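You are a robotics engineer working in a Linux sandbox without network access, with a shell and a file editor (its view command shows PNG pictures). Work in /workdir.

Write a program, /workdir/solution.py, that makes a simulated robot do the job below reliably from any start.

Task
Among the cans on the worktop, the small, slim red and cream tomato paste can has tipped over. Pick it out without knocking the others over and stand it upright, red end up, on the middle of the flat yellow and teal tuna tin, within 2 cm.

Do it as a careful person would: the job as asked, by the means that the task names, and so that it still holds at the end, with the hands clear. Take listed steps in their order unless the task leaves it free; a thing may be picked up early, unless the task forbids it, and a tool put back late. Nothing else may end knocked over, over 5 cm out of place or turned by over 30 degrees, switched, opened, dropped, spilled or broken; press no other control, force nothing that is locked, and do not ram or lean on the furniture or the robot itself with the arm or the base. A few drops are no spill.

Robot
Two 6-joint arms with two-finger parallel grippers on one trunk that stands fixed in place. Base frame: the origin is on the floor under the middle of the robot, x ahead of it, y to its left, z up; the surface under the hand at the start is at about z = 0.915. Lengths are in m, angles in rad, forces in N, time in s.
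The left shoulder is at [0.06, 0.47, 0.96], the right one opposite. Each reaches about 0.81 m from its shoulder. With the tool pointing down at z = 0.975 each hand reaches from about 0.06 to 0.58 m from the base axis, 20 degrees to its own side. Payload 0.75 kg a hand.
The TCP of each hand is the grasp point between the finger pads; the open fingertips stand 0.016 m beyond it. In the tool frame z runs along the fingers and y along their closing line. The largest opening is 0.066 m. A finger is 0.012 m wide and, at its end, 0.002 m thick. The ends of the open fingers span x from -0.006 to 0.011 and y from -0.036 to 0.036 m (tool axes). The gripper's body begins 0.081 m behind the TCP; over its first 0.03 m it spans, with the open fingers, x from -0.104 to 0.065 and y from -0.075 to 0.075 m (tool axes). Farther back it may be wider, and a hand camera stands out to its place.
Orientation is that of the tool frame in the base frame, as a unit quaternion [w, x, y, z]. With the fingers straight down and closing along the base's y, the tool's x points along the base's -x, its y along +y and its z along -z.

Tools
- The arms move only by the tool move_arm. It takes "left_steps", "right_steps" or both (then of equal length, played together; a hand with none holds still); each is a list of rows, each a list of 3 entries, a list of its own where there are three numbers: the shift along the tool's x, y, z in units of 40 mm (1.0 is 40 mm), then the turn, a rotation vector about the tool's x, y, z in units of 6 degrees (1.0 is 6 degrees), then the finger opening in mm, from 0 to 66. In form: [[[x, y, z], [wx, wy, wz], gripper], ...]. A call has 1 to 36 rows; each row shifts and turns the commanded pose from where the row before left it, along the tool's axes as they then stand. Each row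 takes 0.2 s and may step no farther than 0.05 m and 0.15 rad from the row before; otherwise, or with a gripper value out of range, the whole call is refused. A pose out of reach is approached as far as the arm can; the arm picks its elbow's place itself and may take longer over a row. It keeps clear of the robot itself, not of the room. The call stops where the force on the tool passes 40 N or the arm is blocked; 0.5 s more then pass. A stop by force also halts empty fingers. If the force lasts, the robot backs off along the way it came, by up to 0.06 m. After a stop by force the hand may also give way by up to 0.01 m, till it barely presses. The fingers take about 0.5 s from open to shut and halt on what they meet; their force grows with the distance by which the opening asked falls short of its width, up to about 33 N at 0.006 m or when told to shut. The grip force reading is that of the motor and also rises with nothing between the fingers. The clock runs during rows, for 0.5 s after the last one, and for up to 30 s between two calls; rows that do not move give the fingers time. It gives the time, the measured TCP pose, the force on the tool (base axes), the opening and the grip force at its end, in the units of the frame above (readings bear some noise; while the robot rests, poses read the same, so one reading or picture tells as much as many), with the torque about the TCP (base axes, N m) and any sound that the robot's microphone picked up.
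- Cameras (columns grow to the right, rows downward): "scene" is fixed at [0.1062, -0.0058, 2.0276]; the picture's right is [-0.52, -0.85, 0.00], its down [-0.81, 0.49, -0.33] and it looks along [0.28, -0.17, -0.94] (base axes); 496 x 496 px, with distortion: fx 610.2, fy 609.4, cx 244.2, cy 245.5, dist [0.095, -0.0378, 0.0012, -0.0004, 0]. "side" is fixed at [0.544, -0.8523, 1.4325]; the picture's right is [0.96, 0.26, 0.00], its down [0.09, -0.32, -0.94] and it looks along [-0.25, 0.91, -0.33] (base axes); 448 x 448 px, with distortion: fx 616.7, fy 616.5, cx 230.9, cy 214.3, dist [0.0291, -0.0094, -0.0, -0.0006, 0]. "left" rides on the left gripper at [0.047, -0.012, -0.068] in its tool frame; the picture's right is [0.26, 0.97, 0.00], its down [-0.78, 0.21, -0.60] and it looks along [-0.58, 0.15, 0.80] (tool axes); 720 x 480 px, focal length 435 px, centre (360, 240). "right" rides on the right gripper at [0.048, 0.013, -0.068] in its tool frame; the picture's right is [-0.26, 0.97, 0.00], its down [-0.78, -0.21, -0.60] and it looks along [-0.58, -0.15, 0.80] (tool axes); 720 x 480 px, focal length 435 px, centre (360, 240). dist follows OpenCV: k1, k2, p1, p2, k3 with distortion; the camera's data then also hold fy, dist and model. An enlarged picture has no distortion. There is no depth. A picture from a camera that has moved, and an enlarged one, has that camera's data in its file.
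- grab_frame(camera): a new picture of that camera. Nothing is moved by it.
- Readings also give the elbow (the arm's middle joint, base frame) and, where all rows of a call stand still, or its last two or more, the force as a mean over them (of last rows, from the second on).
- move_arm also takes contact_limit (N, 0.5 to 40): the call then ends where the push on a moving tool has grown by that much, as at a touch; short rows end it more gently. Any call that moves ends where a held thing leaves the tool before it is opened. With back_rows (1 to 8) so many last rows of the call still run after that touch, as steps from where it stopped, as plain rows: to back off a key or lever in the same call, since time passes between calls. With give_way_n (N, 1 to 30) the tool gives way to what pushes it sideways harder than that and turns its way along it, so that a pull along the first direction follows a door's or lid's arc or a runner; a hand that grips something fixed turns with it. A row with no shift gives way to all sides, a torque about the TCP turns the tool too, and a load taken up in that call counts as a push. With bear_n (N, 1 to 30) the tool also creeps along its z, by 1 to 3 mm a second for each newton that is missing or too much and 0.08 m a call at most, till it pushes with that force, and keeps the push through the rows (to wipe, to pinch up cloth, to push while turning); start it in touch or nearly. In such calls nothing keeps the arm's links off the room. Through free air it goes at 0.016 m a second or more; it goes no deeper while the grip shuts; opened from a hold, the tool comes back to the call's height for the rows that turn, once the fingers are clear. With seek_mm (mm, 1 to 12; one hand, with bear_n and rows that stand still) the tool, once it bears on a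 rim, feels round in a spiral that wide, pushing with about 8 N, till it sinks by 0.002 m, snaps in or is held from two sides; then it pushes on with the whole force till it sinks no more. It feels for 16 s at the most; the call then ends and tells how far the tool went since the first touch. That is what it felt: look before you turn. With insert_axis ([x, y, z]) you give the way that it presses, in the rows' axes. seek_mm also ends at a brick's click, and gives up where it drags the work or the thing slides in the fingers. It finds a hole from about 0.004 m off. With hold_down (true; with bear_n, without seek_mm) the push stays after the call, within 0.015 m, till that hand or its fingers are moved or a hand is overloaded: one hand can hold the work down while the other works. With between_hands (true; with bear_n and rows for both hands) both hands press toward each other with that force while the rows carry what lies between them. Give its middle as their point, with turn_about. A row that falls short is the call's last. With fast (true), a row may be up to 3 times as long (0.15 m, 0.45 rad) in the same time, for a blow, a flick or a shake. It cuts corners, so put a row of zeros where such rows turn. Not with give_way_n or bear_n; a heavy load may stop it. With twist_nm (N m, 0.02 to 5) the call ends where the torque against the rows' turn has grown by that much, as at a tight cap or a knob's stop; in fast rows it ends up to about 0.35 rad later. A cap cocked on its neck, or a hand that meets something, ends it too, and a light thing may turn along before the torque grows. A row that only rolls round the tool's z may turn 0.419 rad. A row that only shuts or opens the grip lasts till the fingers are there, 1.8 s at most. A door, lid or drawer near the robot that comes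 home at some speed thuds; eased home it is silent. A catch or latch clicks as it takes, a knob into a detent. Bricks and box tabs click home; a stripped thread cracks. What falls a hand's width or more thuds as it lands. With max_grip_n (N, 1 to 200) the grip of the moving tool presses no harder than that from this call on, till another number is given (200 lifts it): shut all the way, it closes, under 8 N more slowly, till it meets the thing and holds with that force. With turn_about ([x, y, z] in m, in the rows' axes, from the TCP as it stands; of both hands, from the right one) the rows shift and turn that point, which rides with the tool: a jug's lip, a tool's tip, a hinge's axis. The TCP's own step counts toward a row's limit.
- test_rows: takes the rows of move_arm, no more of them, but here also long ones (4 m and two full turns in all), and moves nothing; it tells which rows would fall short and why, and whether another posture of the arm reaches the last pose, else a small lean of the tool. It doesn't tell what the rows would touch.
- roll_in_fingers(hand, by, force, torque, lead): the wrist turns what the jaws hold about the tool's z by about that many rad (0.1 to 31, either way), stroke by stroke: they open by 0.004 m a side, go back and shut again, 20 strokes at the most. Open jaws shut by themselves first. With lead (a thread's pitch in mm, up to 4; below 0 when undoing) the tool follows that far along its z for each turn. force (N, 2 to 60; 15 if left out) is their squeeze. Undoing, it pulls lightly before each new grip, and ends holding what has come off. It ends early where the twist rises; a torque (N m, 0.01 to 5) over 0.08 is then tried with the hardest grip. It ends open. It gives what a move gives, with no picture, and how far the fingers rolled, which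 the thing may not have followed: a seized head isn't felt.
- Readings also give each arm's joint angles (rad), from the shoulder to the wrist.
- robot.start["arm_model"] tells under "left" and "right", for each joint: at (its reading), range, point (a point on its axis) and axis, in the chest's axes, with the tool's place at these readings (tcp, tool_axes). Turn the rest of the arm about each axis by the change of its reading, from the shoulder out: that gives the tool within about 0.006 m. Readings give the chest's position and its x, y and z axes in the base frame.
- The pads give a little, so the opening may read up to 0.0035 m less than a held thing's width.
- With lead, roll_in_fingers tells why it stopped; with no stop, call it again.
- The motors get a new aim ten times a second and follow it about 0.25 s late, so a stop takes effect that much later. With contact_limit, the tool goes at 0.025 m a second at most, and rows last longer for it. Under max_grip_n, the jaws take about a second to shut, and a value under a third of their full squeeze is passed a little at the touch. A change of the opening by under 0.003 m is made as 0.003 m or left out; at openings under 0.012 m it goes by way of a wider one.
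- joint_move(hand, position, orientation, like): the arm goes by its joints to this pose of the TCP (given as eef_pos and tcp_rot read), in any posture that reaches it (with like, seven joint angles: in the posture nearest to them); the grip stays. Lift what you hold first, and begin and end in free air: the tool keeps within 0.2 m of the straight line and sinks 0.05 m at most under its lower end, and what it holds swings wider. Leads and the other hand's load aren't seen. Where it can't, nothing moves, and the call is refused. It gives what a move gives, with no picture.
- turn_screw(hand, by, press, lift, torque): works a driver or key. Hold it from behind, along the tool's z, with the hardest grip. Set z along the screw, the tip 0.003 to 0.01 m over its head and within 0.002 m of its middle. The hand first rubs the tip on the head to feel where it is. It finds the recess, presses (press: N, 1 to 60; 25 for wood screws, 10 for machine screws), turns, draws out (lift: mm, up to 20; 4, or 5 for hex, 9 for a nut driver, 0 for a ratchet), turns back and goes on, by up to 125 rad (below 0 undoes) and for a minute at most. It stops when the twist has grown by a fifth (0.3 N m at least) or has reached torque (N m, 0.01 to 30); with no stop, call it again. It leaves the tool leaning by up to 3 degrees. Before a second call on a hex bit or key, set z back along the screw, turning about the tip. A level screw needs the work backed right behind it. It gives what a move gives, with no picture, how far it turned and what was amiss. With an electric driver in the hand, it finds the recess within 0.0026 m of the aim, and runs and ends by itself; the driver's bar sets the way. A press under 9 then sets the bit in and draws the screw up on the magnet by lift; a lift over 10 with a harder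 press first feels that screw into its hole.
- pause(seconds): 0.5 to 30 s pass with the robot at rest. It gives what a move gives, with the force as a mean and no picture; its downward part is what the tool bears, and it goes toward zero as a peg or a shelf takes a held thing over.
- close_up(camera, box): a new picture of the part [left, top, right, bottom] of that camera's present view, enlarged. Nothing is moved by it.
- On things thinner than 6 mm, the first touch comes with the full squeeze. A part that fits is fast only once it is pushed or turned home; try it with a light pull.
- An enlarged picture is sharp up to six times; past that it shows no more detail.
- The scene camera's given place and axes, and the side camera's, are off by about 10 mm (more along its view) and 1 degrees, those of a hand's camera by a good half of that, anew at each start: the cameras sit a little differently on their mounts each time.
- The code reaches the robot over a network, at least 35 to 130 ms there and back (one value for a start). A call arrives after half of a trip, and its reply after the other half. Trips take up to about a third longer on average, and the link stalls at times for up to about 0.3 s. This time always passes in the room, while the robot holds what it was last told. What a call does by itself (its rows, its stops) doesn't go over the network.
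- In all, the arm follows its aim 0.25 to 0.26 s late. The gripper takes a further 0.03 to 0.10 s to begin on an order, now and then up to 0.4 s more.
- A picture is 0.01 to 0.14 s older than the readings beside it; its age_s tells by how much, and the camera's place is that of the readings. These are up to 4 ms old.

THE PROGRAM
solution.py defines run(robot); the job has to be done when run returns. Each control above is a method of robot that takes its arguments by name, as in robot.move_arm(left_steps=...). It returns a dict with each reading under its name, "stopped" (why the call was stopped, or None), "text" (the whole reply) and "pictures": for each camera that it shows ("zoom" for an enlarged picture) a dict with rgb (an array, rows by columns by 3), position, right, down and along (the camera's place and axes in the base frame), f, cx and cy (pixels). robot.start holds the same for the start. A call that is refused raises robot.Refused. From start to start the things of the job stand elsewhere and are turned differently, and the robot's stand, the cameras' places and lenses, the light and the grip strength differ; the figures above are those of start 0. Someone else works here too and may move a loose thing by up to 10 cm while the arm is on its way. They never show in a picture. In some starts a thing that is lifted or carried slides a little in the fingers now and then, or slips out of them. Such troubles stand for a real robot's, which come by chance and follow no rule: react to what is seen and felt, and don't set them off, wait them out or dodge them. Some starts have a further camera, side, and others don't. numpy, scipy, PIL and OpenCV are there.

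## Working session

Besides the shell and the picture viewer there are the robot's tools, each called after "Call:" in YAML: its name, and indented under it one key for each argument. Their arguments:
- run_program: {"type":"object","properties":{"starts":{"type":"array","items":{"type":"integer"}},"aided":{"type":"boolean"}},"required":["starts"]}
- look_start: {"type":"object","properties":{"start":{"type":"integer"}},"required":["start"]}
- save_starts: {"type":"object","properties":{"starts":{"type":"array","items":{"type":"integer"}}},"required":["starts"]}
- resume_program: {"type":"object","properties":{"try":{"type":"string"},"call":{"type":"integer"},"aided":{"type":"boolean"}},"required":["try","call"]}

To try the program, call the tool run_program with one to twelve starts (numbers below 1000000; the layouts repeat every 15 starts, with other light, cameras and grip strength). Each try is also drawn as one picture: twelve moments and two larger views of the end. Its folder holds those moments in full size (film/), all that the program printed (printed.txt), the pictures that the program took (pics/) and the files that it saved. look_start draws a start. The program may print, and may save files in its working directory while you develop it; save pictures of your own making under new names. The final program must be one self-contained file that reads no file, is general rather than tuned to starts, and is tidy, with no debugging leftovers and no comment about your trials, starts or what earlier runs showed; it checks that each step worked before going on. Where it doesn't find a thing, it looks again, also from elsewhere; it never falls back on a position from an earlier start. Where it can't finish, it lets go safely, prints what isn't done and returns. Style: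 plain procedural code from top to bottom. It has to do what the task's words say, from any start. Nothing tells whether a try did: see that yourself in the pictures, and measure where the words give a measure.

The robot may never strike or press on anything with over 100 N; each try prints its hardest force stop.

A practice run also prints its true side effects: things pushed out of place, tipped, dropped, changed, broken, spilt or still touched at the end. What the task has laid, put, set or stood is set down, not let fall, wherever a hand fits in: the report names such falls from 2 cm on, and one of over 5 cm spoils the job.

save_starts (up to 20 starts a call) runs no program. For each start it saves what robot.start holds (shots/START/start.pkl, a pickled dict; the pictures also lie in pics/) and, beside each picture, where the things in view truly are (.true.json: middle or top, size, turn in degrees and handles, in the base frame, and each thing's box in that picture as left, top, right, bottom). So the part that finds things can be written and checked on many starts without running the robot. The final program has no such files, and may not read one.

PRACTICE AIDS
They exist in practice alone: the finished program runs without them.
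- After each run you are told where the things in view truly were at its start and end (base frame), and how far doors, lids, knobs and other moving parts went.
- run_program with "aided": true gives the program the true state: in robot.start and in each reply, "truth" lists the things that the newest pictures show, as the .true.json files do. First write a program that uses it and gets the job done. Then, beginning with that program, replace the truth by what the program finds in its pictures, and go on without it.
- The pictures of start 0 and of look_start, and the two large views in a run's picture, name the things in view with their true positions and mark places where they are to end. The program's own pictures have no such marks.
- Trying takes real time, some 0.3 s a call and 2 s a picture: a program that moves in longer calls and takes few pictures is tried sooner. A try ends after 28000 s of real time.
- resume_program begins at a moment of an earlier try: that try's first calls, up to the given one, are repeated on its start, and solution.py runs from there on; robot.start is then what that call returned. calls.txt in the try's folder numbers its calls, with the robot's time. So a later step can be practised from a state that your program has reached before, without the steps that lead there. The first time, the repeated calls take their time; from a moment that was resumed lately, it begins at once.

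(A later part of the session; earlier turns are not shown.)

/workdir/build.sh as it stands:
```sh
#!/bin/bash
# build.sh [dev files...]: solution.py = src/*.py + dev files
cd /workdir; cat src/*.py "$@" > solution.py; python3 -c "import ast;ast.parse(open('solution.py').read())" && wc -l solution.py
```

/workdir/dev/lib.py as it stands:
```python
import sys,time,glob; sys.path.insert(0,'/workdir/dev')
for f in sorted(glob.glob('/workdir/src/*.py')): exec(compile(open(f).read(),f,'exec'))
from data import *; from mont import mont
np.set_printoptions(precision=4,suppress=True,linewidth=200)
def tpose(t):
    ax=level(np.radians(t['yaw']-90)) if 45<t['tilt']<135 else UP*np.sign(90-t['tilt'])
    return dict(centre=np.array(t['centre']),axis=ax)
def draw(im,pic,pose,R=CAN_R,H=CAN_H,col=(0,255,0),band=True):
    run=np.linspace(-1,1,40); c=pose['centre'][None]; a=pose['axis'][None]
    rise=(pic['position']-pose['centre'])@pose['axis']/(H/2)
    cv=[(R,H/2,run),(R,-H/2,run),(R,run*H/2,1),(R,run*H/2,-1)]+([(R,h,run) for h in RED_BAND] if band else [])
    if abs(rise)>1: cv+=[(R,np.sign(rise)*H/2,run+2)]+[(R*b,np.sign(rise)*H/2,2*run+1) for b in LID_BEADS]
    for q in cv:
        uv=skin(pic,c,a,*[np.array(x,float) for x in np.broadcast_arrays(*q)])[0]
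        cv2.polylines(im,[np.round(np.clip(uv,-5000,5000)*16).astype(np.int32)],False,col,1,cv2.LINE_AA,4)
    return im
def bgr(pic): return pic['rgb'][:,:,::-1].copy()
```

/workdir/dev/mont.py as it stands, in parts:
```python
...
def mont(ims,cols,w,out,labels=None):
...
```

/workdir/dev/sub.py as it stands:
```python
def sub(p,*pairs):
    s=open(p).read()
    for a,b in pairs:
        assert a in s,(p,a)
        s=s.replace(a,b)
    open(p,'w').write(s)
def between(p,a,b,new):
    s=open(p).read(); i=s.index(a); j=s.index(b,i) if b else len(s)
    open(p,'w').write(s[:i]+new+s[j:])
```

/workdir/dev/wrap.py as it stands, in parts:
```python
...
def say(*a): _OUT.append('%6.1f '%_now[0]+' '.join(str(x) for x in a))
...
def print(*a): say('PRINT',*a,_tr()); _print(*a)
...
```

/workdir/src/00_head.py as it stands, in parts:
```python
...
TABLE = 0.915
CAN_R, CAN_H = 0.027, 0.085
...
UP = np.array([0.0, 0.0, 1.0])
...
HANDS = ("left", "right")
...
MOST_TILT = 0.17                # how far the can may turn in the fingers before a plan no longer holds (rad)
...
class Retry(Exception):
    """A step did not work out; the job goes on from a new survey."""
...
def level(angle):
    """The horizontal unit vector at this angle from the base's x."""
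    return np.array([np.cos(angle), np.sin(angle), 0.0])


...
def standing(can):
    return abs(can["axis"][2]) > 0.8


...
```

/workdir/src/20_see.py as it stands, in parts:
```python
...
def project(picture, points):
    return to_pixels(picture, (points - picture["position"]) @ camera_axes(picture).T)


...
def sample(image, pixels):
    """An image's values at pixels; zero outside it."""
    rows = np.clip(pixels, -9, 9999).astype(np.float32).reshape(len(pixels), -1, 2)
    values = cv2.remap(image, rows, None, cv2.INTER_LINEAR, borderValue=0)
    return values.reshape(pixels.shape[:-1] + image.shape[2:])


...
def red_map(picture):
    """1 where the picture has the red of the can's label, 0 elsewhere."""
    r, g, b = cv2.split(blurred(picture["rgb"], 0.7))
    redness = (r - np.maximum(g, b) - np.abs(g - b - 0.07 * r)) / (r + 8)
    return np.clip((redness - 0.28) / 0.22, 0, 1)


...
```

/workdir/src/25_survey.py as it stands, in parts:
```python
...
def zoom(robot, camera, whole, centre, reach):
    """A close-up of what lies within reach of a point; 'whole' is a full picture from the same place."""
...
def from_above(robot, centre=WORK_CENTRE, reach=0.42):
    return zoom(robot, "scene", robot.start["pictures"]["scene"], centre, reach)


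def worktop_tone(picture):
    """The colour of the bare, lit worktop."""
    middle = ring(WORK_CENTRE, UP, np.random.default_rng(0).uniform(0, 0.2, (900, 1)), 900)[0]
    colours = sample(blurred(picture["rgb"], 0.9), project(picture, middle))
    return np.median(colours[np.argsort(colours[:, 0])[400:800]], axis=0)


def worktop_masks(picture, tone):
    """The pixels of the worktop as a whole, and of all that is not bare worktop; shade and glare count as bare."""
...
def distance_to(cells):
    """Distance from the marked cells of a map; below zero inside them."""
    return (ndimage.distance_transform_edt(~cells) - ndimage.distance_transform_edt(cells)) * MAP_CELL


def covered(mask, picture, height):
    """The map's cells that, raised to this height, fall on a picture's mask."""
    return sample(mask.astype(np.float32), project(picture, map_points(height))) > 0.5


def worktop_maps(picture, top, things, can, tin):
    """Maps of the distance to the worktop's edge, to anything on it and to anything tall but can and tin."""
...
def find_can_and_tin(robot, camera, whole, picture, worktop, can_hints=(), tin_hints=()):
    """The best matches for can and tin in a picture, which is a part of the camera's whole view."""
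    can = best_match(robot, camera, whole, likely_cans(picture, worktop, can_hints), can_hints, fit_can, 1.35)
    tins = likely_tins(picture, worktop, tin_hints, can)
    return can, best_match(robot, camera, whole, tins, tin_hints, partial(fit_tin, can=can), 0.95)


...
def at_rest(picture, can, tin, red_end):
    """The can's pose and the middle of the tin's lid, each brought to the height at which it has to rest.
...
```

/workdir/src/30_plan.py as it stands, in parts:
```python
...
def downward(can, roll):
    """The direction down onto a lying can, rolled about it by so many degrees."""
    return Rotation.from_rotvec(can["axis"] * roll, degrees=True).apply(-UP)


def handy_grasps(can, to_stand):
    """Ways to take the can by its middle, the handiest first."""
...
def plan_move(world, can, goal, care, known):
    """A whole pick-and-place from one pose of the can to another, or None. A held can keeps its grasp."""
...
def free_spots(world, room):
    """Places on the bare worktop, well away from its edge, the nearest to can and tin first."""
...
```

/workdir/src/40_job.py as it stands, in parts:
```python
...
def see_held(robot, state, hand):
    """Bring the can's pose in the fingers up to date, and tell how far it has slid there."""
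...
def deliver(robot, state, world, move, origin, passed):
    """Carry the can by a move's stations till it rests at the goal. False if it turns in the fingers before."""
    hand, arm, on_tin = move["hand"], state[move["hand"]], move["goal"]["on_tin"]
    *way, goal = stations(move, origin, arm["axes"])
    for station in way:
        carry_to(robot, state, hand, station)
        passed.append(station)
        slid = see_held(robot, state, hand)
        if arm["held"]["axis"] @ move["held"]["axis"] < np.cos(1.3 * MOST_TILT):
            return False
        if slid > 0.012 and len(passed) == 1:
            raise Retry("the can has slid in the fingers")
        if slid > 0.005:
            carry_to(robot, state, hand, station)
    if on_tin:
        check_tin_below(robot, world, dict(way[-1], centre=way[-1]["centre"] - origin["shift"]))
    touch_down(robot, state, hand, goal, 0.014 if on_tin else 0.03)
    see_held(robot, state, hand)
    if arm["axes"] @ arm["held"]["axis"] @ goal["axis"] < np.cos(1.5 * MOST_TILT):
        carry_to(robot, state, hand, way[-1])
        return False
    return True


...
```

```bash
cd /workdir && python3 - <<'E'
exec(open('dev/sub.py').read())
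sub('src/40_job.py',("""        passed.append(station)
        slid = see_held(robot, state, hand)
        if arm["held"]["axis"] @ move["held"]["axis"] < np.cos(1.3 * MOST_TILT):
            return False
        if slid > 0.012 and len(passed) == 1:
            raise Retry("the can has slid in the fingers")
""","""        slid = see_held(robot, state, hand)
        turned = arm["held"]["axis"] @ move["held"]["axis"] < np.cos(1.3 * MOST_TILT)
        if slid > 0.012 and not turned and not passed:
            raise Retry("the can has slid in the fingers")
        passed.append(station)
        if turned:
            return False
"""))
E
cat > dev/rolls.py <<'E'


# ======== dev: lay the can down at ever new rolls and headings
ATTEMPTS=22
_rs=np.random.default_rng()
def off_centre(w): return np.inf
def survey(robot,state):
    ov=from_above(robot); e=_LOG[-1]; c=_T['tomato paste can']; tn=_T['tuna can']
    tone=worktop_tone(ov); top,things=worktop_masks(ov,tone)
    ax=level(np.radians(c['yaw']-90)) if 45<c['tilt']<135 else UP*np.sign(90-c['tilt'])
    if 'sh' not in state:
        can,tin=find_can_and_tin(robot,'scene',robot.start['pictures']['scene'],ov,distance_to(covered(top,ov,TABLE))<0.02)
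        can,tin=at_rest(ov,can,tin,UP); state['sh']=(can['centre']-c['centre'])*[1,1,0]; state['tin_at']=tin
    can=dict(centre=np.array(c['centre'])+state['sh'],axis=ax,on_tin=False); tin=state['tin_at']; state['can_at']=can['centre']
    e['case']=dict(can=can,zoom=zoom(robot,'scene',robot.start['pictures']['scene'],can['centre'],0.09),whole=robot.start['pictures']['scene'],tin=tin)
    if 'side' in robot.start['pictures']: e['case']['side']=zoom(robot,'side',robot.start['pictures']['side'],np.array(c['centre']),0.09)
    say('SURVEY',can['centre'],ax.round(2))
    return dict(worktop_maps(ov,top,things,can,tin),can=can,tin=tin,tone=tone,rgb=ov['rgb'],failed=state['failed'])
def choose_move(w):
    def grasps(can,_):
        if standing(can): return handy_grasps(can,False)
        g=[dict(hand=h,toward=downward(can,r),end=e,lean=np.radians(l),along=0.008,deep=-0.003) for r in (22,) for h in HANDS for e in (1,-1) for l in (0,15,30,-15)]
        return [g[i] for i in _rs.permutation(len(g))]+handy_grasps(can,False)
    known={}; spots=free_spots(w,CAN_H/2+0.012)
    for _ in range(300):
        g=dict(centre=spots[_rs.integers(len(spots))]+UP*CAN_R,axis=level(_rs.uniform(0,7)),on_tin=False)
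        m=plan_move(w,w['can'],g,(grasps,0.012,(0.028,0.045,0.065)),known)
        if m and (m['grasp']['deep']<0 or _>150 or 'grasp' in w['can'] or standing(w['can'])): return m
    raise Retry('dev none')
E
./build.sh dev/wrap.py dev/rolls.py
```

```text
1262 solution.py
```

Call:
run_program:
  starts: [43,46,47,48]
  aided: true

```text
start 43: the program ran to its end; ended at 402 s after 345 calls; force stops 0; side effects: none; picture: runs/025_start43/film.png
truly, at the start (base frame, m): tomato paste can middle [0.43, 0.106, 0.942], turned -90.0 degrees; tuna can middle [0.345, -0.169, 0.935], turned -150.0 degrees; buckle middle [0.375, 0.555, 0.92], turned -60.0 degrees; cherry fizz can middle [0.38, 0.25, 0.976], turned -90.0 degrees; steel key middle [0.378, 0.632, 0.916], turned to -0.0 degrees (shut -70.0, open 70.0); brass key middle [0.342, 0.654, 0.916], turned to -0.0 degrees (shut -70.0, open 70.0); coffee maker brew button middle [0.609, -0.434, 1.111], slid to -0.0 (shut 0.0, open 0.002); phone middle [0.5, 0.42, 0.92], turned -12.0 degrees; house keys middle [0.37, 0.66, 0.916], turned -100.0 degrees; mild coffee pod middle [0.538, -0.464, 0.939], turned -102.0 degrees; decaf coffee pod middle [0.536, -0.52, 0.939], turned -96.0 degrees; dark coffee pod middle [0.539, -0.408, 0.939], turned -73.0 degrees; coffee pod tray middle [0.54, -0.47, 0.926], turned -90.0 degrees; gum pack flap middle [0.361, 0.747, 0.939], turned to -0.0 degrees (shut 0.0, open 150.0); blue mug middle [0.539, -0.663, 0.961], turned 110.0 degrees; iced tea can middle [0.54, 0.24, 0.976], turned -90.0 degrees
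truly, at the end (base frame, m): tomato paste can middle [0.322, 0.02, 0.942], turned -177.0 degrees; tuna can middle [0.345, -0.169, 0.935], turned -150.0 degrees; buckle middle [0.375, 0.555, 0.92], turned -60.0 degrees; cherry fizz can middle [0.38, 0.25, 0.976], turned -90.0 degrees; steel key middle [0.378, 0.632, 0.916], turned to -0.0 degrees (shut -70.0, open 70.0); brass key middle [0.342, 0.654, 0.916], turned to -0.0 degrees (shut -70.0, open 70.0); phone middle [0.5, 0.42, 0.92], turned -12.0 degrees; coffee maker brew button middle [0.609, -0.434, 1.111], slid to -0.0 (shut 0.0, open 0.002); mild coffee pod middle [0.538, -0.464, 0.939], turned -102.0 degrees; decaf coffee pod middle [0.536, -0.52, 0.939], turned -96.0 degrees; dark coffee pod middle [0.539, -0.408, 0.939], turned -73.0 degrees; coffee pod tray middle [0.54, -0.47, 0.926], turned -90.0 degrees; gum pack flap middle [0.361, 0.747, 0.939], turned to -0.0 degrees (shut 0.0, open 150.0); blue mug middle [0.539, -0.663, 0.961], turned 110.0 degrees; iced tea can middle [0.54, 0.24, 0.976], turned -90.0 degrees; white mug middle [0.551, -0.286, 0.961], turned -120.0 degrees
truly, parts that move: steel key turns from -70 (shut) to 70 (open) degrees: -0 at the start, -0 to -0 on the way, -0 at the end; brass key turns from -70 (shut) to 70 (open) degrees: -0 at the start, -0 to -0 on the way, -0 at the end; coffee maker brew button slides from 0 (shut) to 2 (open) mm: -0 at the start, -0 to -0 on the way, -0 at the end; gum pack flap turns from 0 (shut) to 150 (open) degrees: -0 at the start, -0 to -0 on the way, -0 at the end; coffee maker lid turns from 0 (shut) to 85 (open) degrees: -0 at the start, -0 to -0 on the way, -0 at the end; bar top drawer slides from 0 (shut) to 210 (open) mm: 0 at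 the start, 0 to 0 on the way, 0 at the end
Starting over: the right arm was stopped: stopped in row 9 (right hand): the held thing left the tool; the commanded pose is now the measured one.
Starting over: the can is the other way round.
Starting over: the can is the other way round.
Starting over: the can is not where it was.
Starting over: the can is the other way round.
Starting over: the can is not where it was.
Starting over: the can is the other way round.
Starting over: the can is the other way round.
Starting over: the can is the other way round.
Starting over: the can is the other way round.
Starting over: the can is the other way round.
Starting over: the can is the other way round.
Starting over: the can is the other way round.
Starting over: dev none.
Starting over: dev none.
Starting over: dev none.
Starting over: dev none.
Not done: the can does not stand red end up on the middle of the tin.

start 46: the program ran to its end; ended at 391 s after 278 calls; force stops 0; side effects: none; picture: runs/025_start46/film.png
truly, at the start (base frame, m): tomato paste can middle [0.43, 0.106, 0.942], turned -90.0 degrees; tuna can middle [0.341, -0.18, 0.935], turned -73.0 degrees; buckle middle [0.375, 0.555, 0.92], turned -60.0 degrees; cherry fizz can middle [0.38, 0.25, 0.976], turned -90.0 degrees; steel key middle [0.378, 0.632, 0.916], turned to -0.0 degrees (shut -70.0, open 70.0); brass key middle [0.342, 0.654, 0.916], turned to -0.0 degrees (shut -70.0, open 70.0); phone middle [0.5, 0.42, 0.92], turned -12.0 degrees; house keys middle [0.37, 0.66, 0.916], turned -100.0 degrees; mild coffee pod middle [0.538, -0.464, 0.939], turned -102.0 degrees; decaf coffee pod middle [0.536, -0.52, 0.939], turned -96.0 degrees; dark coffee pod middle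 [0.539, -0.408, 0.939], turned -73.0 degrees; coffee pod tray middle [0.54, -0.47, 0.926], turned -90.0 degrees; gum pack flap middle [0.361, 0.747, 0.939], turned to -0.0 degrees (shut 0.0, open 150.0); blue mug middle [0.539, -0.663, 0.961], turned 110.0 degrees; iced tea can middle [0.54, 0.24, 0.976], turned -90.0 degrees; white mug middle [0.551, -0.286, 0.961], turned -120.0 degrees
truly, at the end (base frame, m): tomato paste can middle [0.365, 0.016, 0.942], turned -80.0 degrees; tuna can middle [0.341, -0.18, 0.935], turned -73.0 degrees; buckle middle [0.375, 0.555, 0.92], turned -60.0 degrees; steel key middle [0.378, 0.632, 0.916], turned to -0.0 degrees (shut -70.0, open 70.0); cherry fizz can middle [0.38, 0.25, 0.976], turned -90.0 degrees; brass key middle [0.342, 0.654, 0.916], turned to -0.0 degrees (shut -70.0, open 70.0); phone middle [0.5, 0.42, 0.92], turned -12.0 degrees; mild coffee pod middle [0.538, -0.464, 0.939], turned -102.0 degrees; decaf coffee pod middle [0.536, -0.52, 0.939], turned -96.0 degrees; dark coffee pod middle [0.539, -0.408, 0.939], turned -73.0 degrees; coffee pod tray middle [0.54, -0.47, 0.926], turned -90.0 degrees; gum pack flap middle [0.361, 0.747, 0.939], turned to -0.0 degrees (shut 0.0, open 150.0); blue mug middle [0.539, -0.663, 0.961], turned 110.0 degrees; gum pack middle [0.361, 0.765, 0.932], turned -98.0 degrees; iced tea can middle [0.54, 0.24, 0.976], turned -90.0 degrees; white mug middle [0.551, -0.286, 0.961], turned -120.0 degrees
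truly, parts that move: steel key turns from -70 (shut) to 70 (open) degrees: -0 at the start, -0 to -0 on the way, -0 at the end; brass key turns from -70 (shut) to 70 (open) degrees: -0 at the start, -0 to -0 on the way, -0 at the end; gum pack flap turns from 0 (shut) to 150 (open) degrees: -0 at the start, -0 to -0 on the way, -0 at the end; bar top drawer slides from 0 (shut) to 210 (open) mm: 0 at the start, 0 to 0 on the way, 0 at the end; coffee maker lid turns from 0 (shut) to 85 (open) degrees: -0 at the start, -0 to -0 on the way, -0 at the end
Starting over: the can is not where it was.
Starting over: the right arm was stopped: stopped in row 4 (right hand): the held thing left the tool; the commanded pose is now the measured one.
Starting over: the can is the other way round.
Starting over: the can is the other way round.
Starting over: the can is the other way round.
Starting over: the can is the other way round.
Starting over: the can is the other way round.
Starting over: the can is the other way round.
Starting over: the can is not where it was.
Starting over: the can is not where it was.
Starting over: the can is not where it was.
Starting over: the can is not where it was.
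Starting over: the can is not where it was.
Starting over: the can is not where it was.
Starting over: dev none.
Starting over: dev none.
Starting over: dev none.
Starting over: dev none.
Starting over: dev none.
Not done: the can does not stand red end up on the middle of the tin.

start 47: the program ran to its end; ended at 444 s after 370 calls; force stops 0; side effects: none; picture: runs/025_start47/film.png
truly, at the start (base frame, m): tomato paste can middle [0.43, 0.056, 0.942], turned -90.0 degrees; tuna can middle [0.317, -0.191, 0.935], turned 46.0 degrees; buckle middle [0.375, 0.505, 0.92], turned -60.0 degrees; steel key middle [0.378, 0.582, 0.916], turned to -0.0 degrees (shut -70.0, open 70.0); brass key middle [0.342, 0.604, 0.916], turned to -0.0 degrees (shut -70.0, open 70.0); house keys middle [0.37, 0.61, 0.916], turned -100.0 degrees; gum pack flap middle [0.361, 0.697, 0.939], turned to -0.0 degrees (shut 0.0, open 150.0); dark coffee pod middle [0.539, -0.458, 0.939], turned -73.0 degrees; mild coffee pod middle [0.538, -0.514, 0.939], turned -102.0 degrees; phone middle [0.5, 0.37, 0.92], turned -12.0 degrees; cherry fizz can middle [0.38, 0.2, 0.976], turned -90.0 degrees; decaf coffee pod middle [0.536, -0.57, 0.939], turned -96.0 degrees; coffee pod tray middle [0.54, -0.52, 0.926], turned -90.0 degrees; gum pack middle [0.361, 0.715, 0.932], turned -98.0 degrees; white mug middle [0.551, -0.336, 0.961], turned -120.0 degrees; coffee maker lid middle [0.679, -0.44, 1.141], turned to -0.0 degrees (shut 0.0, open 85.0)
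truly, at the end (base frame, m): tomato paste can middle [0.377, -0.022, 0.942], turned -5.0 degrees; tuna can middle [0.317, -0.191, 0.935], turned 46.0 degrees; buckle middle [0.375, 0.505, 0.92], turned -60.0 degrees; steel key middle [0.378, 0.582, 0.916], turned to -0.0 degrees (shut -70.0, open 70.0); brass key middle [0.342, 0.604, 0.916], turned to -0.0 degrees (shut -70.0, open 70.0); gum pack flap middle [0.361, 0.697, 0.939], turned to -0.0 degrees (shut 0.0, open 150.0); coffee maker brew button middle [0.609, -0.484, 1.111], slid to -0.0 (shut 0.0, open 0.002); phone middle [0.5, 0.37, 0.92], turned -12.0 degrees; dark coffee pod middle [0.539, -0.458, 0.939], turned -73.0 degrees; mild coffee pod middle [0.538, -0.514, 0.939], turned -102.0 degrees; cherry fizz can middle [0.38, 0.2, 0.976], turned -90.0 degrees; decaf coffee pod middle [0.536, -0.57, 0.939], turned -96.0 degrees; gum pack middle [0.361, 0.715, 0.932], turned -98.0 degrees; coffee pod tray middle [0.54, -0.52, 0.926], turned -90.0 degrees; white mug middle [0.551, -0.336, 0.961], turned -120.0 degrees; memory stick middle [0.457, 0.72, 0.919], turned -125.0 degrees
truly, parts that move: steel key turns from -70 (shut) to 70 (open) degrees: -0 at the start, -0 to -0 on the way, -0 at the end; brass key turns from -70 (shut) to 70 (open) degrees: -0 at the start, -0 to -0 on the way, -0 at the end; gum pack flap turns from 0 (shut) to 150 (open) degrees: -0 at the start, -0 to -0 on the way, -0 at the end; coffee maker lid turns from 0 (shut) to 85 (open) degrees: -0 at the start, -0 to -0 on the way, -0 at the end; bar top drawer slides from 0 (shut) to 210 (open) mm: 0 at the start, 0 to 0 on the way, 0 at the end; coffee maker brew button slides from 0 (shut) to 2 (open) mm: -0 at the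 start, -0 to -0 on the way, -0 at the end
Starting over: the can is the other way round.
Starting over: the can is the other way round.
Starting over: the can is the other way round.
Starting over: the can is the other way round.
Starting over: the can is the other way round.
Starting over: the can is the other way round.
Starting over: the can is the other way round.
Starting over: the can is the other way round.
Starting over: the can is not where it was.
Starting over: the can is not where it was.
Starting over: the can is not where it was.
Starting over: dev none.
Starting over: the can is not where it was.
Starting over: dev none.
Starting over: dev none.
Starting over: dev none.
Not done: the can does not stand red end up on the middle of the tin.

start 48: the program ran to its end; ended at 22 s after 71 calls; force stops 0; side effects: none; picture: runs/025_start48/film.png
truly, at the start (base frame, m): tomato paste can middle [0.43, 0.056, 0.942], turned -90.0 degrees; tuna can middle [0.341, -0.05, 0.935], turned 106.0 degrees; buckle middle [0.375, 0.505, 0.92], turned -60.0 degrees; steel key middle [0.378, 0.582, 0.916], turned to -0.0 degrees (shut -70.0, open 70.0); brass key middle [0.342, 0.604, 0.916], turned to -0.0 degrees (shut -70.0, open 70.0); house keys middle [0.37, 0.61, 0.916], turned -100.0 degrees; gum pack flap middle [0.361, 0.697, 0.939], turned to -0.0 degrees (shut 0.0, open 150.0); dark coffee pod middle [0.539, -0.458, 0.939], turned -73.0 degrees; mild coffee pod middle [0.538, -0.514, 0.939], turned -102.0 degrees; phone middle [0.5, 0.37, 0.92], turned -12.0 degrees; decaf coffee pod middle [0.536, -0.57, 0.939], turned -96.0 degrees; cherry fizz can middle [0.38, 0.2, 0.976], turned -90.0 degrees; gum pack middle [0.361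, 0.715, 0.932], turned -98.0 degrees; coffee pod tray middle [0.54, -0.52, 0.926], turned -90.0 degrees; white mug middle [0.551, -0.336, 0.961], turned -120.0 degrees; memory stick middle [0.457, 0.72, 0.919], turned -125.0 degrees
truly, at the end (base frame, m): tomato paste can middle [0.43, 0.056, 0.942], turned -90.0 degrees; tuna can middle [0.341, -0.05, 0.935], turned 106.0 degrees; buckle middle [0.375, 0.505, 0.92], turned -60.0 degrees; steel key middle [0.378, 0.582, 0.916], turned to -0.0 degrees (shut -70.0, open 70.0); brass key middle [0.342, 0.604, 0.916], turned to -0.0 degrees (shut -70.0, open 70.0); house keys middle [0.37, 0.61, 0.916], turned -100.0 degrees; gum pack flap middle [0.361, 0.697, 0.939], turned to -0.0 degrees (shut 0.0, open 150.0); dark coffee pod middle [0.539, -0.458, 0.939], turned -73.0 degrees; mild coffee pod middle [0.538, -0.514, 0.939], turned -102.0 degrees; phone middle [0.5, 0.37, 0.92], turned -12.0 degrees; decaf coffee pod middle [0.536, -0.57, 0.939], turned -96.0 degrees; cherry fizz can middle [0.38, 0.2, 0.976], turned -90.0 degrees; coffee pod tray middle [0.54, -0.52, 0.926], turned -90.0 degrees; gum pack middle [0.361, 0.715, 0.932], turned -98.0 degrees; white mug middle [0.551, -0.336, 0.961], turned -120.0 degrees; coffee maker lid middle [0.679, -0.44, 1.141], turned to -0.0 degrees (shut 0.0, open 85.0)
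truly, parts that move: steel key turns from -70 (shut) to 70 (open) degrees: -0 at the start, -0 to -0 on the way, -0 at the end; brass key turns from -70 (shut) to 70 (open) degrees: -0 at the start, -0 to -0 on the way, -0 at the end; gum pack flap turns from 0 (shut) to 150 (open) degrees: -0 at the start, -0 to -0 on the way, -0 at the end; coffee maker lid turns from 0 (shut) to 85 (open) degrees: -0 at the start, -0 to -0 on the way, -0 at the end
Starting over: dev none.
Starting over: dev none.
Starting over: dev none.
Starting over: dev none.
Starting over: dev none.
Starting over: dev none.
Starting over: dev none.
Starting over: dev none.
Starting over: dev none.
Starting over: dev none.
Starting over: dev none.
Starting over: dev none.
Starting over: dev none.
Starting over: dev none.
Starting over: dev none.
Starting over: dev none.
Starting over: dev none.
Starting over: dev none.
Starting over: dev none.
Starting over: dev none.
Starting over: dev none.
Starting over: dev none.
Not done: the can does not stand red end up on the middle of the tin.
```

```bash
cd /workdir && cat > dev/v_case.py <<'E'
exec(open('/workdir/dev/lib.py').read())
import pickle
ims=[];lab=[]
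for d in sorted(glob.glob('runs/'+sys.argv[1])):
    L=pickle.load(open(d+'/log.pkl','rb')); last=None
    for i,e in enumerate(L):
        if 'case' in e:
            c=e['case']
            if last is not None and np.linalg.norm(c['can']['centre']-last)<0.002: continue
            last=c['can']['centre']; t=e['truth']['tomato paste can']
            ims.append(draw(bgr(c['zoom']),c['zoom'],c['can'])); lab.append(f"{d[-2:]} #{i} y{t['yaw']} t{t['tilt']}")
print(len(ims),t)
mont(ims,8,240,'pics/m.png',lab)
E
python3 dev/v_case.py '025_*'
```

```text
20 {'name': 'tomato paste can', 'centre': [0.43, 0.056, 0.942], 'size': [0.054, 0.054, 0.085], 'yaw': -90.0, 'tilt': 90, 'foot_top_z': [0.911, 0.973]}
```

View /workdir/pics/m.png

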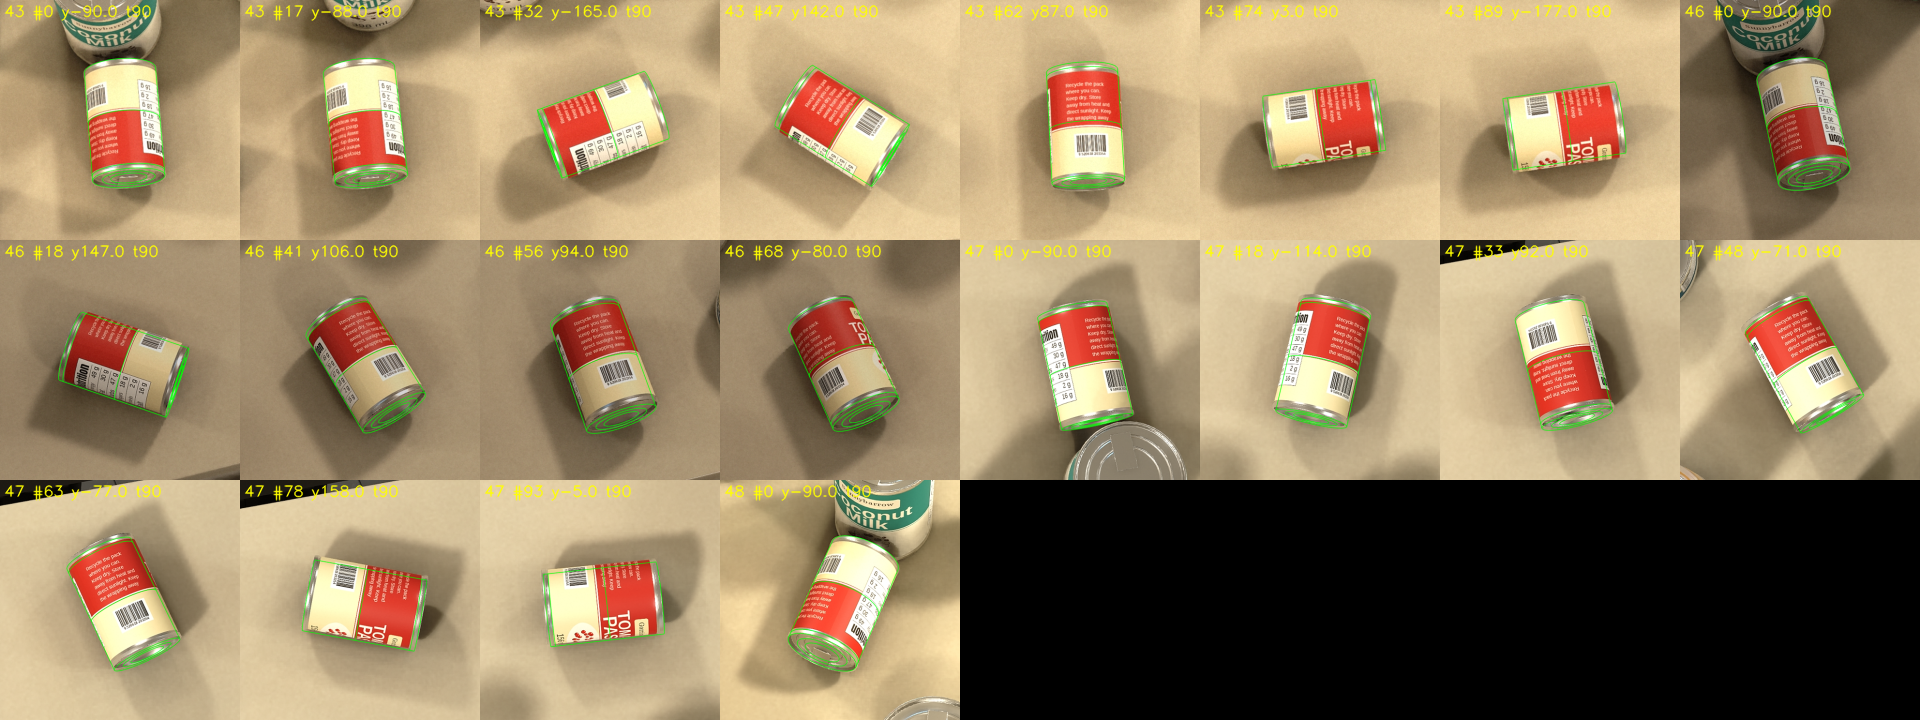

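```bash
cd /workdir && python3 - <<'E'
exec(open('dev/sub.py').read())
sub('dev/rolls.py',
("""    e['case']=dict(can=can,zoom=zoom(robot,'scene',robot.start['pictures']['scene'],can['centre'],0.09),""",
"""    z=zoom(robot,'scene',robot.start['pictures']['scene'],can['centre'],0.09)
    if not standing(can):
        pts=lambda s: can['centre']+s*np.outer(np.linspace(0.005,0.038,12),ax)[:,None]+np.outer(np.linspace(-0.025,0.025,15),np.cross(UP,ax))+0.015*UP
        rm=red_map(z); ax=can['axis']=ax*(1 if sample(rm,project(z,pts(1))).mean()>sample(rm,project(z,pts(-1))).mean() else -1)
    e['case']=dict(can=can,zoom=z,"""),
("for r in (22,)","for r in (-22,)"),
("ATTEMPTS=22","ATTEMPTS=18"),
("known={}; spots=free_spots(w,CAN_H/2+0.012)","known={}; spots=free_spots(w,CAN_H/2+0.012); w['failed'].clear()"))
E
./build.sh dev/wrap.py dev/rolls.py
```

```text
1266 solution.py
```

Call:
run_program:
  starts: [43,46,47]
  aided: true

```text
start 43: the program ran to its end; ended at 733 s after 582 calls; force stops 1, the hardest at 48 N; side effects: none; picture: runs/026_start43/film.png
truly, at the start (base frame, m): tomato paste can middle [0.43, 0.106, 0.942], turned -90.0 degrees; tuna can middle [0.345, -0.169, 0.935], turned -150.0 degrees; buckle middle [0.375, 0.555, 0.92], turned -60.0 degrees; cherry fizz can middle [0.38, 0.25, 0.976], turned -90.0 degrees; steel key middle [0.378, 0.632, 0.916], turned to -0.0 degrees (shut -70.0, open 70.0); brass key middle [0.342, 0.654, 0.916], turned to -0.0 degrees (shut -70.0, open 70.0); coffee maker brew button middle [0.609, -0.434, 1.111], slid to -0.0 (shut 0.0, open 0.002); phone middle [0.5, 0.42, 0.92], turned -12.0 degrees; house keys middle [0.37, 0.66, 0.916], turned -100.0 degrees; mild coffee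 pod middle [0.538, -0.464, 0.939], turned -102.0 degrees; decaf coffee pod middle [0.536, -0.52, 0.939], turned -96.0 degrees; dark coffee pod middle [0.539, -0.408, 0.939], turned -73.0 degrees; coffee pod tray middle [0.54, -0.47, 0.926], turned -90.0 degrees; gum pack flap middle [0.361, 0.747, 0.939], turned to -0.0 degrees (shut 0.0, open 150.0); blue mug middle [0.539, -0.663, 0.961], turned 110.0 degrees; iced tea can middle [0.54, 0.24, 0.976], turned -90.0 degrees
truly, at the end (base frame, m): tomato paste can middle [0.459, -0.007, 0.942], turned -56.0 degrees; tuna can middle [0.345, -0.169, 0.935], turned -150.0 degrees; buckle middle [0.375, 0.555, 0.92], turned -60.0 degrees; cherry fizz can middle [0.38, 0.25, 0.976], turned -90.0 degrees; steel key middle [0.378, 0.632, 0.916], turned to -0.0 degrees (shut -70.0, open 70.0); brass key middle [0.342, 0.654, 0.916], turned to -0.0 degrees (shut -70.0, open 70.0); phone middle [0.5, 0.42, 0.92], turned -12.0 degrees; coffee maker brew button middle [0.609, -0.434, 1.111], slid to -0.0 (shut 0.0, open 0.002); mild coffee pod middle [0.538, -0.464, 0.939], turned -102.0 degrees; decaf coffee pod middle [0.536, -0.52, 0.939], turned -96.0 degrees; dark coffee pod middle [0.539, -0.408, 0.939], turned -73.0 degrees; coffee pod tray middle [0.54, -0.47, 0.926], turned -90.0 degrees; gum pack flap middle [0.361, 0.747, 0.939], turned to -0.0 degrees (shut 0.0, open 150.0); blue mug middle [0.539, -0.663, 0.961], turned 110.0 degrees; gum pack middle [0.361, 0.765, 0.932], turned -98.0 degrees; iced tea can middle [0.54, 0.24, 0.976], turned -90.0 degrees
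truly, parts that move: steel key turns from -70 (shut) to 70 (open) degrees: -0 at the start, -0 to -0 on the way, -0 at the end; brass key turns from -70 (shut) to 70 (open) degrees: -0 at the start, -0 to -0 on the way, -0 at the end; coffee maker brew button slides from 0 (shut) to 2 (open) mm: -0 at the start, -0 to -0 on the way, -0 at the end; gum pack flap turns from 0 (shut) to 150 (open) degrees: -0 at the start, -0 to -0 on the way, -0 at the end; coffee maker lid turns from 0 (shut) to 85 (open) degrees: -0 at the start, -0 to -0 on the way, -0 at the end
Starting over: the right arm was stopped: stopped in row 5 (right hand): the held thing left the tool; the commanded pose is now the measured one.
Starting over: the right arm was stopped: stopped in row 18 (right hand): the held thing left the tool; the commanded pose is now the measured one.
Starting over: the right arm does not get to its aim.
Starting over: the left arm was stopped: stopped in row 4 (left hand): the held thing left the tool; the commanded pose is now the measured one.
Starting over: the left arm was stopped: stopped in row 1 (left hand): the held thing left the tool; the commanded pose is now the measured one.
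Starting over: the left arm was stopped: stopped in row 3 (left hand): the force on the tool passed its limit at 48 N (the readings are from after the stop); the commanded pose is now the measured one.
Starting over: the left arm was stopped: stopped in row 5 (left hand): the held thing left the tool; the commanded pose is now the measured one.
Starting over: the left arm was stopped: stopped in row 1 (left hand): the held thing left the tool; the commanded pose is now the measured one.
Not done: the can does not stand red end up on the middle of the tin.

start 46: the program ran to its end; ended at 728 s after 564 calls; force stops 0; side effects: none; picture: runs/026_start46/film.png
truly, at the start (base frame, m): tomato paste can middle [0.43, 0.106, 0.942], turned -90.0 degrees; tuna can middle [0.341, -0.18, 0.935], turned -73.0 degrees; buckle middle [0.375, 0.555, 0.92], turned -60.0 degrees; cherry fizz can middle [0.38, 0.25, 0.976], turned -90.0 degrees; steel key middle [0.378, 0.632, 0.916], turned to -0.0 degrees (shut -70.0, open 70.0); brass key middle [0.342, 0.654, 0.916], turned to -0.0 degrees (shut -70.0, open 70.0); phone middle [0.5, 0.42, 0.92], turned -12.0 degrees; house keys middle [0.37, 0.66, 0.916], turned -100.0 degrees; mild coffee pod middle [0.538, -0.464, 0.939], turned -102.0 degrees; decaf coffee pod middle [0.536, -0.52, 0.939], turned -96.0 degrees; dark coffee pod middle [0.539, -0.408, 0.939], turned -73.0 degrees; coffee pod tray middle [0.54, -0.47, 0.926], turned -90.0 degrees; gum pack flap middle [0.361, 0.747, 0.939], turned to -0.0 degrees (shut 0.0, open 150.0); blue mug middle [0.539, -0.663, 0.961], turned 110.0 degrees; iced tea can middle [0.54, 0.24, 0.976], turned -90.0 degrees; white mug middle [0.551,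 -0.286, 0.961], turned -120.0 degrees
truly, at the end (base frame, m): tomato paste can middle [0.371, -0.041, 0.942], turned 38.0 degrees; tuna can middle [0.341, -0.18, 0.935], turned -73.0 degrees; buckle middle [0.375, 0.555, 0.92], turned -60.0 degrees; cherry fizz can middle [0.38, 0.25, 0.976], turned -90.0 degrees; steel key middle [0.378, 0.632, 0.916], turned to -0.0 degrees (shut -70.0, open 70.0); brass key middle [0.342, 0.654, 0.916], turned to -0.0 degrees (shut -70.0, open 70.0); phone middle [0.5, 0.42, 0.92], turned -12.0 degrees; coffee maker brew button middle [0.609, -0.434, 1.111], slid to -0.0 (shut 0.0, open 0.002); mild coffee pod middle [0.538, -0.464, 0.939], turned -102.0 degrees; decaf coffee pod middle [0.536, -0.52, 0.939], turned -96.0 degrees; dark coffee pod middle [0.539, -0.408, 0.939], turned -73.0 degrees; coffee pod tray middle [0.54, -0.47, 0.926], turned -90.0 degrees; gum pack flap middle [0.361, 0.747, 0.939], turned to -0.0 degrees (shut 0.0, open 150.0); blue mug middle [0.539, -0.663, 0.961], turned 110.0 degrees; gum pack middle [0.361, 0.765, 0.932], turned -98.0 degrees; iced tea can middle [0.54, 0.24, 0.976], turned -90.0 degrees
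truly, parts that move: steel key turns from -70 (shut) to 70 (open) degrees: -0 at the start, -0 to -0 on the way, -0 at the end; brass key turns from -70 (shut) to 70 (open) degrees: -0 at the start, -0 to -0 on the way, -0 at the end; gum pack flap turns from 0 (shut) to 150 (open) degrees: -0 at the start, -0 to -0 on the way, -0 at the end; bar top drawer slides from 0 (shut) to 210 (open) mm: 0 at the start, 0 to 0 on the way, 0 at the end; coffee maker lid turns from 0 (shut) to 85 (open) degrees: -0 at the start, -0 to -0 on the way, -0 at the end; coffee maker brew button slides from 0 (shut) to 2 (open) mm: -0 at the start, -0 to -0 on the way, -0 at the end
Starting over: the right arm was stopped: stopped in row 4 (right hand): the held thing left the tool; the commanded pose is now the measured one.
Starting over: dev none.
Starting over: the left arm was stopped: stopped in row 1 (left hand): the held thing left the tool; the commanded pose is now the measured one.
Starting over: the left arm was stopped: stopped in row 4 (left hand): the held thing left the tool; the commanded pose is now the measured one.
Starting over: the can is not where it was.
Starting over: the can is not where it was.
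Starting over: the can has slid in the fingers.
Starting over: the can is not where it was.
Not done: the can does not stand red end up on the middle of the tin.

start 47: the program ran to its end; ended at 841 s after 670 calls; force stops 0; side effects: none; picture: runs/026_start47/film.png
truly, at the start (base frame, m): tomato paste can middle [0.43, 0.056, 0.942], turned -90.0 degrees; tuna can middle [0.317, -0.191, 0.935], turned 46.0 degrees; buckle middle [0.375, 0.505, 0.92], turned -60.0 degrees; steel key middle [0.378, 0.582, 0.916], turned to -0.0 degrees (shut -70.0, open 70.0); brass key middle [0.342, 0.604, 0.916], turned to -0.0 degrees (shut -70.0, open 70.0); house keys middle [0.37, 0.61, 0.916], turned -100.0 degrees; gum pack flap middle [0.361, 0.697, 0.939], turned to -0.0 degrees (shut 0.0, open 150.0); dark coffee pod middle [0.539, -0.458, 0.939], turned -73.0 degrees; mild coffee pod middle [0.538, -0.514, 0.939], turned -102.0 degrees; phone middle [0.5, 0.37, 0.92], turned -12.0 degrees; cherry fizz can middle [0.38, 0.2, 0.976], turned -90.0 degrees; decaf coffee pod middle [0.536, -0.57, 0.939], turned -96.0 degrees; coffee pod tray middle [0.54, -0.52, 0.926], turned -90.0 degrees; gum pack middle [0.361, 0.715, 0.932], turned -98.0 degrees; white mug middle [0.551, -0.336, 0.961], turned -120.0 degrees; coffee maker lid middle [0.679, -0.44, 1.141], turned to -0.0 degrees (shut 0.0, open 85.0)
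truly, at the end (base frame, m): tomato paste can middle [0.318, -0.041, 0.942], turned 123.0 degrees; tuna can middle [0.317, -0.191, 0.935], turned 46.0 degrees; buckle middle [0.375, 0.505, 0.92], turned -60.0 degrees; steel key middle [0.378, 0.582, 0.916], turned to -0.0 degrees (shut -70.0, open 70.0); brass key middle [0.342, 0.604, 0.916], turned to -0.0 degrees (shut -70.0, open 70.0); gum pack flap middle [0.361, 0.697, 0.939], turned to -0.0 degrees (shut 0.0, open 150.0); dark coffee pod middle [0.539, -0.458, 0.939], turned -73.0 degrees; mild coffee pod middle [0.538, -0.514, 0.939], turned -102.0 degrees; phone middle [0.5, 0.37, 0.92], turned -12.0 degrees; decaf coffee pod middle [0.536, -0.57, 0.939], turned -96.0 degrees; coffee pod tray middle [0.54, -0.52, 0.926], turned -90.0 degrees; cherry fizz can middle [0.38, 0.2, 0.976], turned -90.0 degrees; gum pack middle [0.361, 0.715, 0.932], turned -98.0 degrees; white mug middle [0.551, -0.336, 0.961], turned -120.0 degrees; coffee maker lid middle [0.679, -0.44, 1.141], turned to -0.0 degrees (shut 0.0, open 85.0); memory stick middle [0.457, 0.72, 0.919], turned -125.0 degrees
truly, parts that move: steel key turns from -70 (shut) to 70 (open) degrees: -0 at the start, -0 to -0 on the way, -0 at the end; brass key turns from -70 (shut) to 70 (open) degrees: -0 at the start, -0 to -0 on the way, -0 at the end; gum pack flap turns from 0 (shut) to 150 (open) degrees: -0 at the start, -0 to -0 on the way, -0 at the end; coffee maker lid turns from 0 (shut) to 85 (open) degrees: -0 at the start, -0 to -0 on the way, -0 at the end; bar top drawer slides from 0 (shut) to 210 (open) mm: 0 at the start, 0 to 0 on the way, 0 at the end
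Starting over: the can is not where it was.
Starting over: the can is not where it was.
Starting over: the can is not where it was.
Starting over: the can is not where it was.
Starting over: the can is not where it was.
Not done: the can does not stand red end up on the middle of the tin.
```

```bash
cd /workdir; python3 dev/v_case.py '026_*'; grep -B7 -A1 -E "does not get|48 N" runs/026_start43/out.txt | cut -c1-170; grep -B1 "not where" runs/026_*/out.txt | grep NONE | cut -c1-80; grep -B1 "not where" runs/026_*/out.txt | grep "near [0-9]" | cut -c1-150
```

```text
49 {'name': 'tomato paste can', 'centre': [0.318, -0.041, 0.942], 'size': [0.054, 0.054, 0.085], 'yaw': 123.0, 'tilt': 90, 'foot_top_z': [0.91, 0.974]}
 321.4 held slid 1 [ 9.  1. -1.] 166 w 0.0513
 328.2 #97 near 1.69 [ 0.3245 -0.0098  0.9379] [-0.01  1.    0.03] d [-1 -1 -2]
 333.0 SURVEY [ 0.325  -0.0253  0.942 ] [-0.03  1.   -0.  ]
 337.9 #102 near 1.88 [ 0.3333 -0.0063  0.9221] [-0.07  1.   -0.  ] d [  8  19 -20]
 340.9 #103 near 1.97 [ 0.3286 -0.0051  0.9283] [-0.08  1.   -0.  ] d [-5  1  6]
 343.0 #104 near 2.10 [ 0.3251 -0.0013  0.9292] [-0.11  0.99  0.03] d [-3  4  1]
 346.1 #105 near 1.96 [ 0.3237 -0.0019  0.9324] [-0.11  0.99  0.03] d [-1 -1  3]
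 349.9 PRINT Starting over: the right arm does not get to its aim. TRUE [0.32, -0.007, 0.942] tilt 90 tin [0.345, -0.169, 0.935]
 355.2 SURVEY [ 0.358  -0.0243  0.942 ] [-0.03  1.   -0.  ]
--
 673.8 #209 near 2.46 [0.3719 0.093  0.9397] [0.87 0.49 0.03] d [0 0 0]
 678.3 #210 near NONE
 678.3 #210 inhand 1.78 [0.3721 0.0908 0.9394] [0.87 0.49 0.03] d [-1 -1  0]
 678.3 held slid 1 [ 9. -0.  3.] -0 w 0.0519
 681.9 #212 near 2.00 [0.3259 0.0931 1.0274] [0.86 0.5  0.07] d [-46  -2  51]
 681.9 #212 inhand 2.00 [0.3259 0.0931 1.0274] [0.86 0.5  0.07] d [-46  -2  51]
 684.2 held slid 69 [ 49.  -0. -53.] 3 w 0.0519
 688.6 STOP stopped in row 3 (left hand): the force on the tool passed its limit at 48 N (the readings are from after the stop); the commanded pose is now the measured on
 688.6 PRINT Starting over: the left arm was stopped: stopped in row 3 (left hand): the force on the tool passed its limit at 48 N (the readings are from after the stop);
 692.9 lower True [ 1.3 -1.7  0.2] z [0, 0, 0, 0, 0, 0, 0] fz [-1, 13, 14, 20, 5] sense [0 0 0 0 0 0] [ 0  1  1  1 -1 -1]
runs/026_start46/out.txt- 721.4 #218 near NONE
runs/026_start47/out.txt- 222.5 #70 near NONE
runs/026_start47/out.txt- 233.5 #76 near NONE
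runs/026_start47/out.txt- 350.7 #112 near NONE
runs/026_start47/out.txt- 453.0 #145 near NONE
runs/026_start47/out.txt- 506.5 #162 near NONE
runs/026_start46/out.txt- 479.3 #148 near 2.02 [0.4282 0.0144 0.9378] [0.99 0.13 0.05] d [ 4 20 41]
runs/026_start46/out.txt- 497.6 #155 near 2.07 [0.4282 0.0144 0.9381] [0.99 0.13 0.06] d [ 2 22 45]
```

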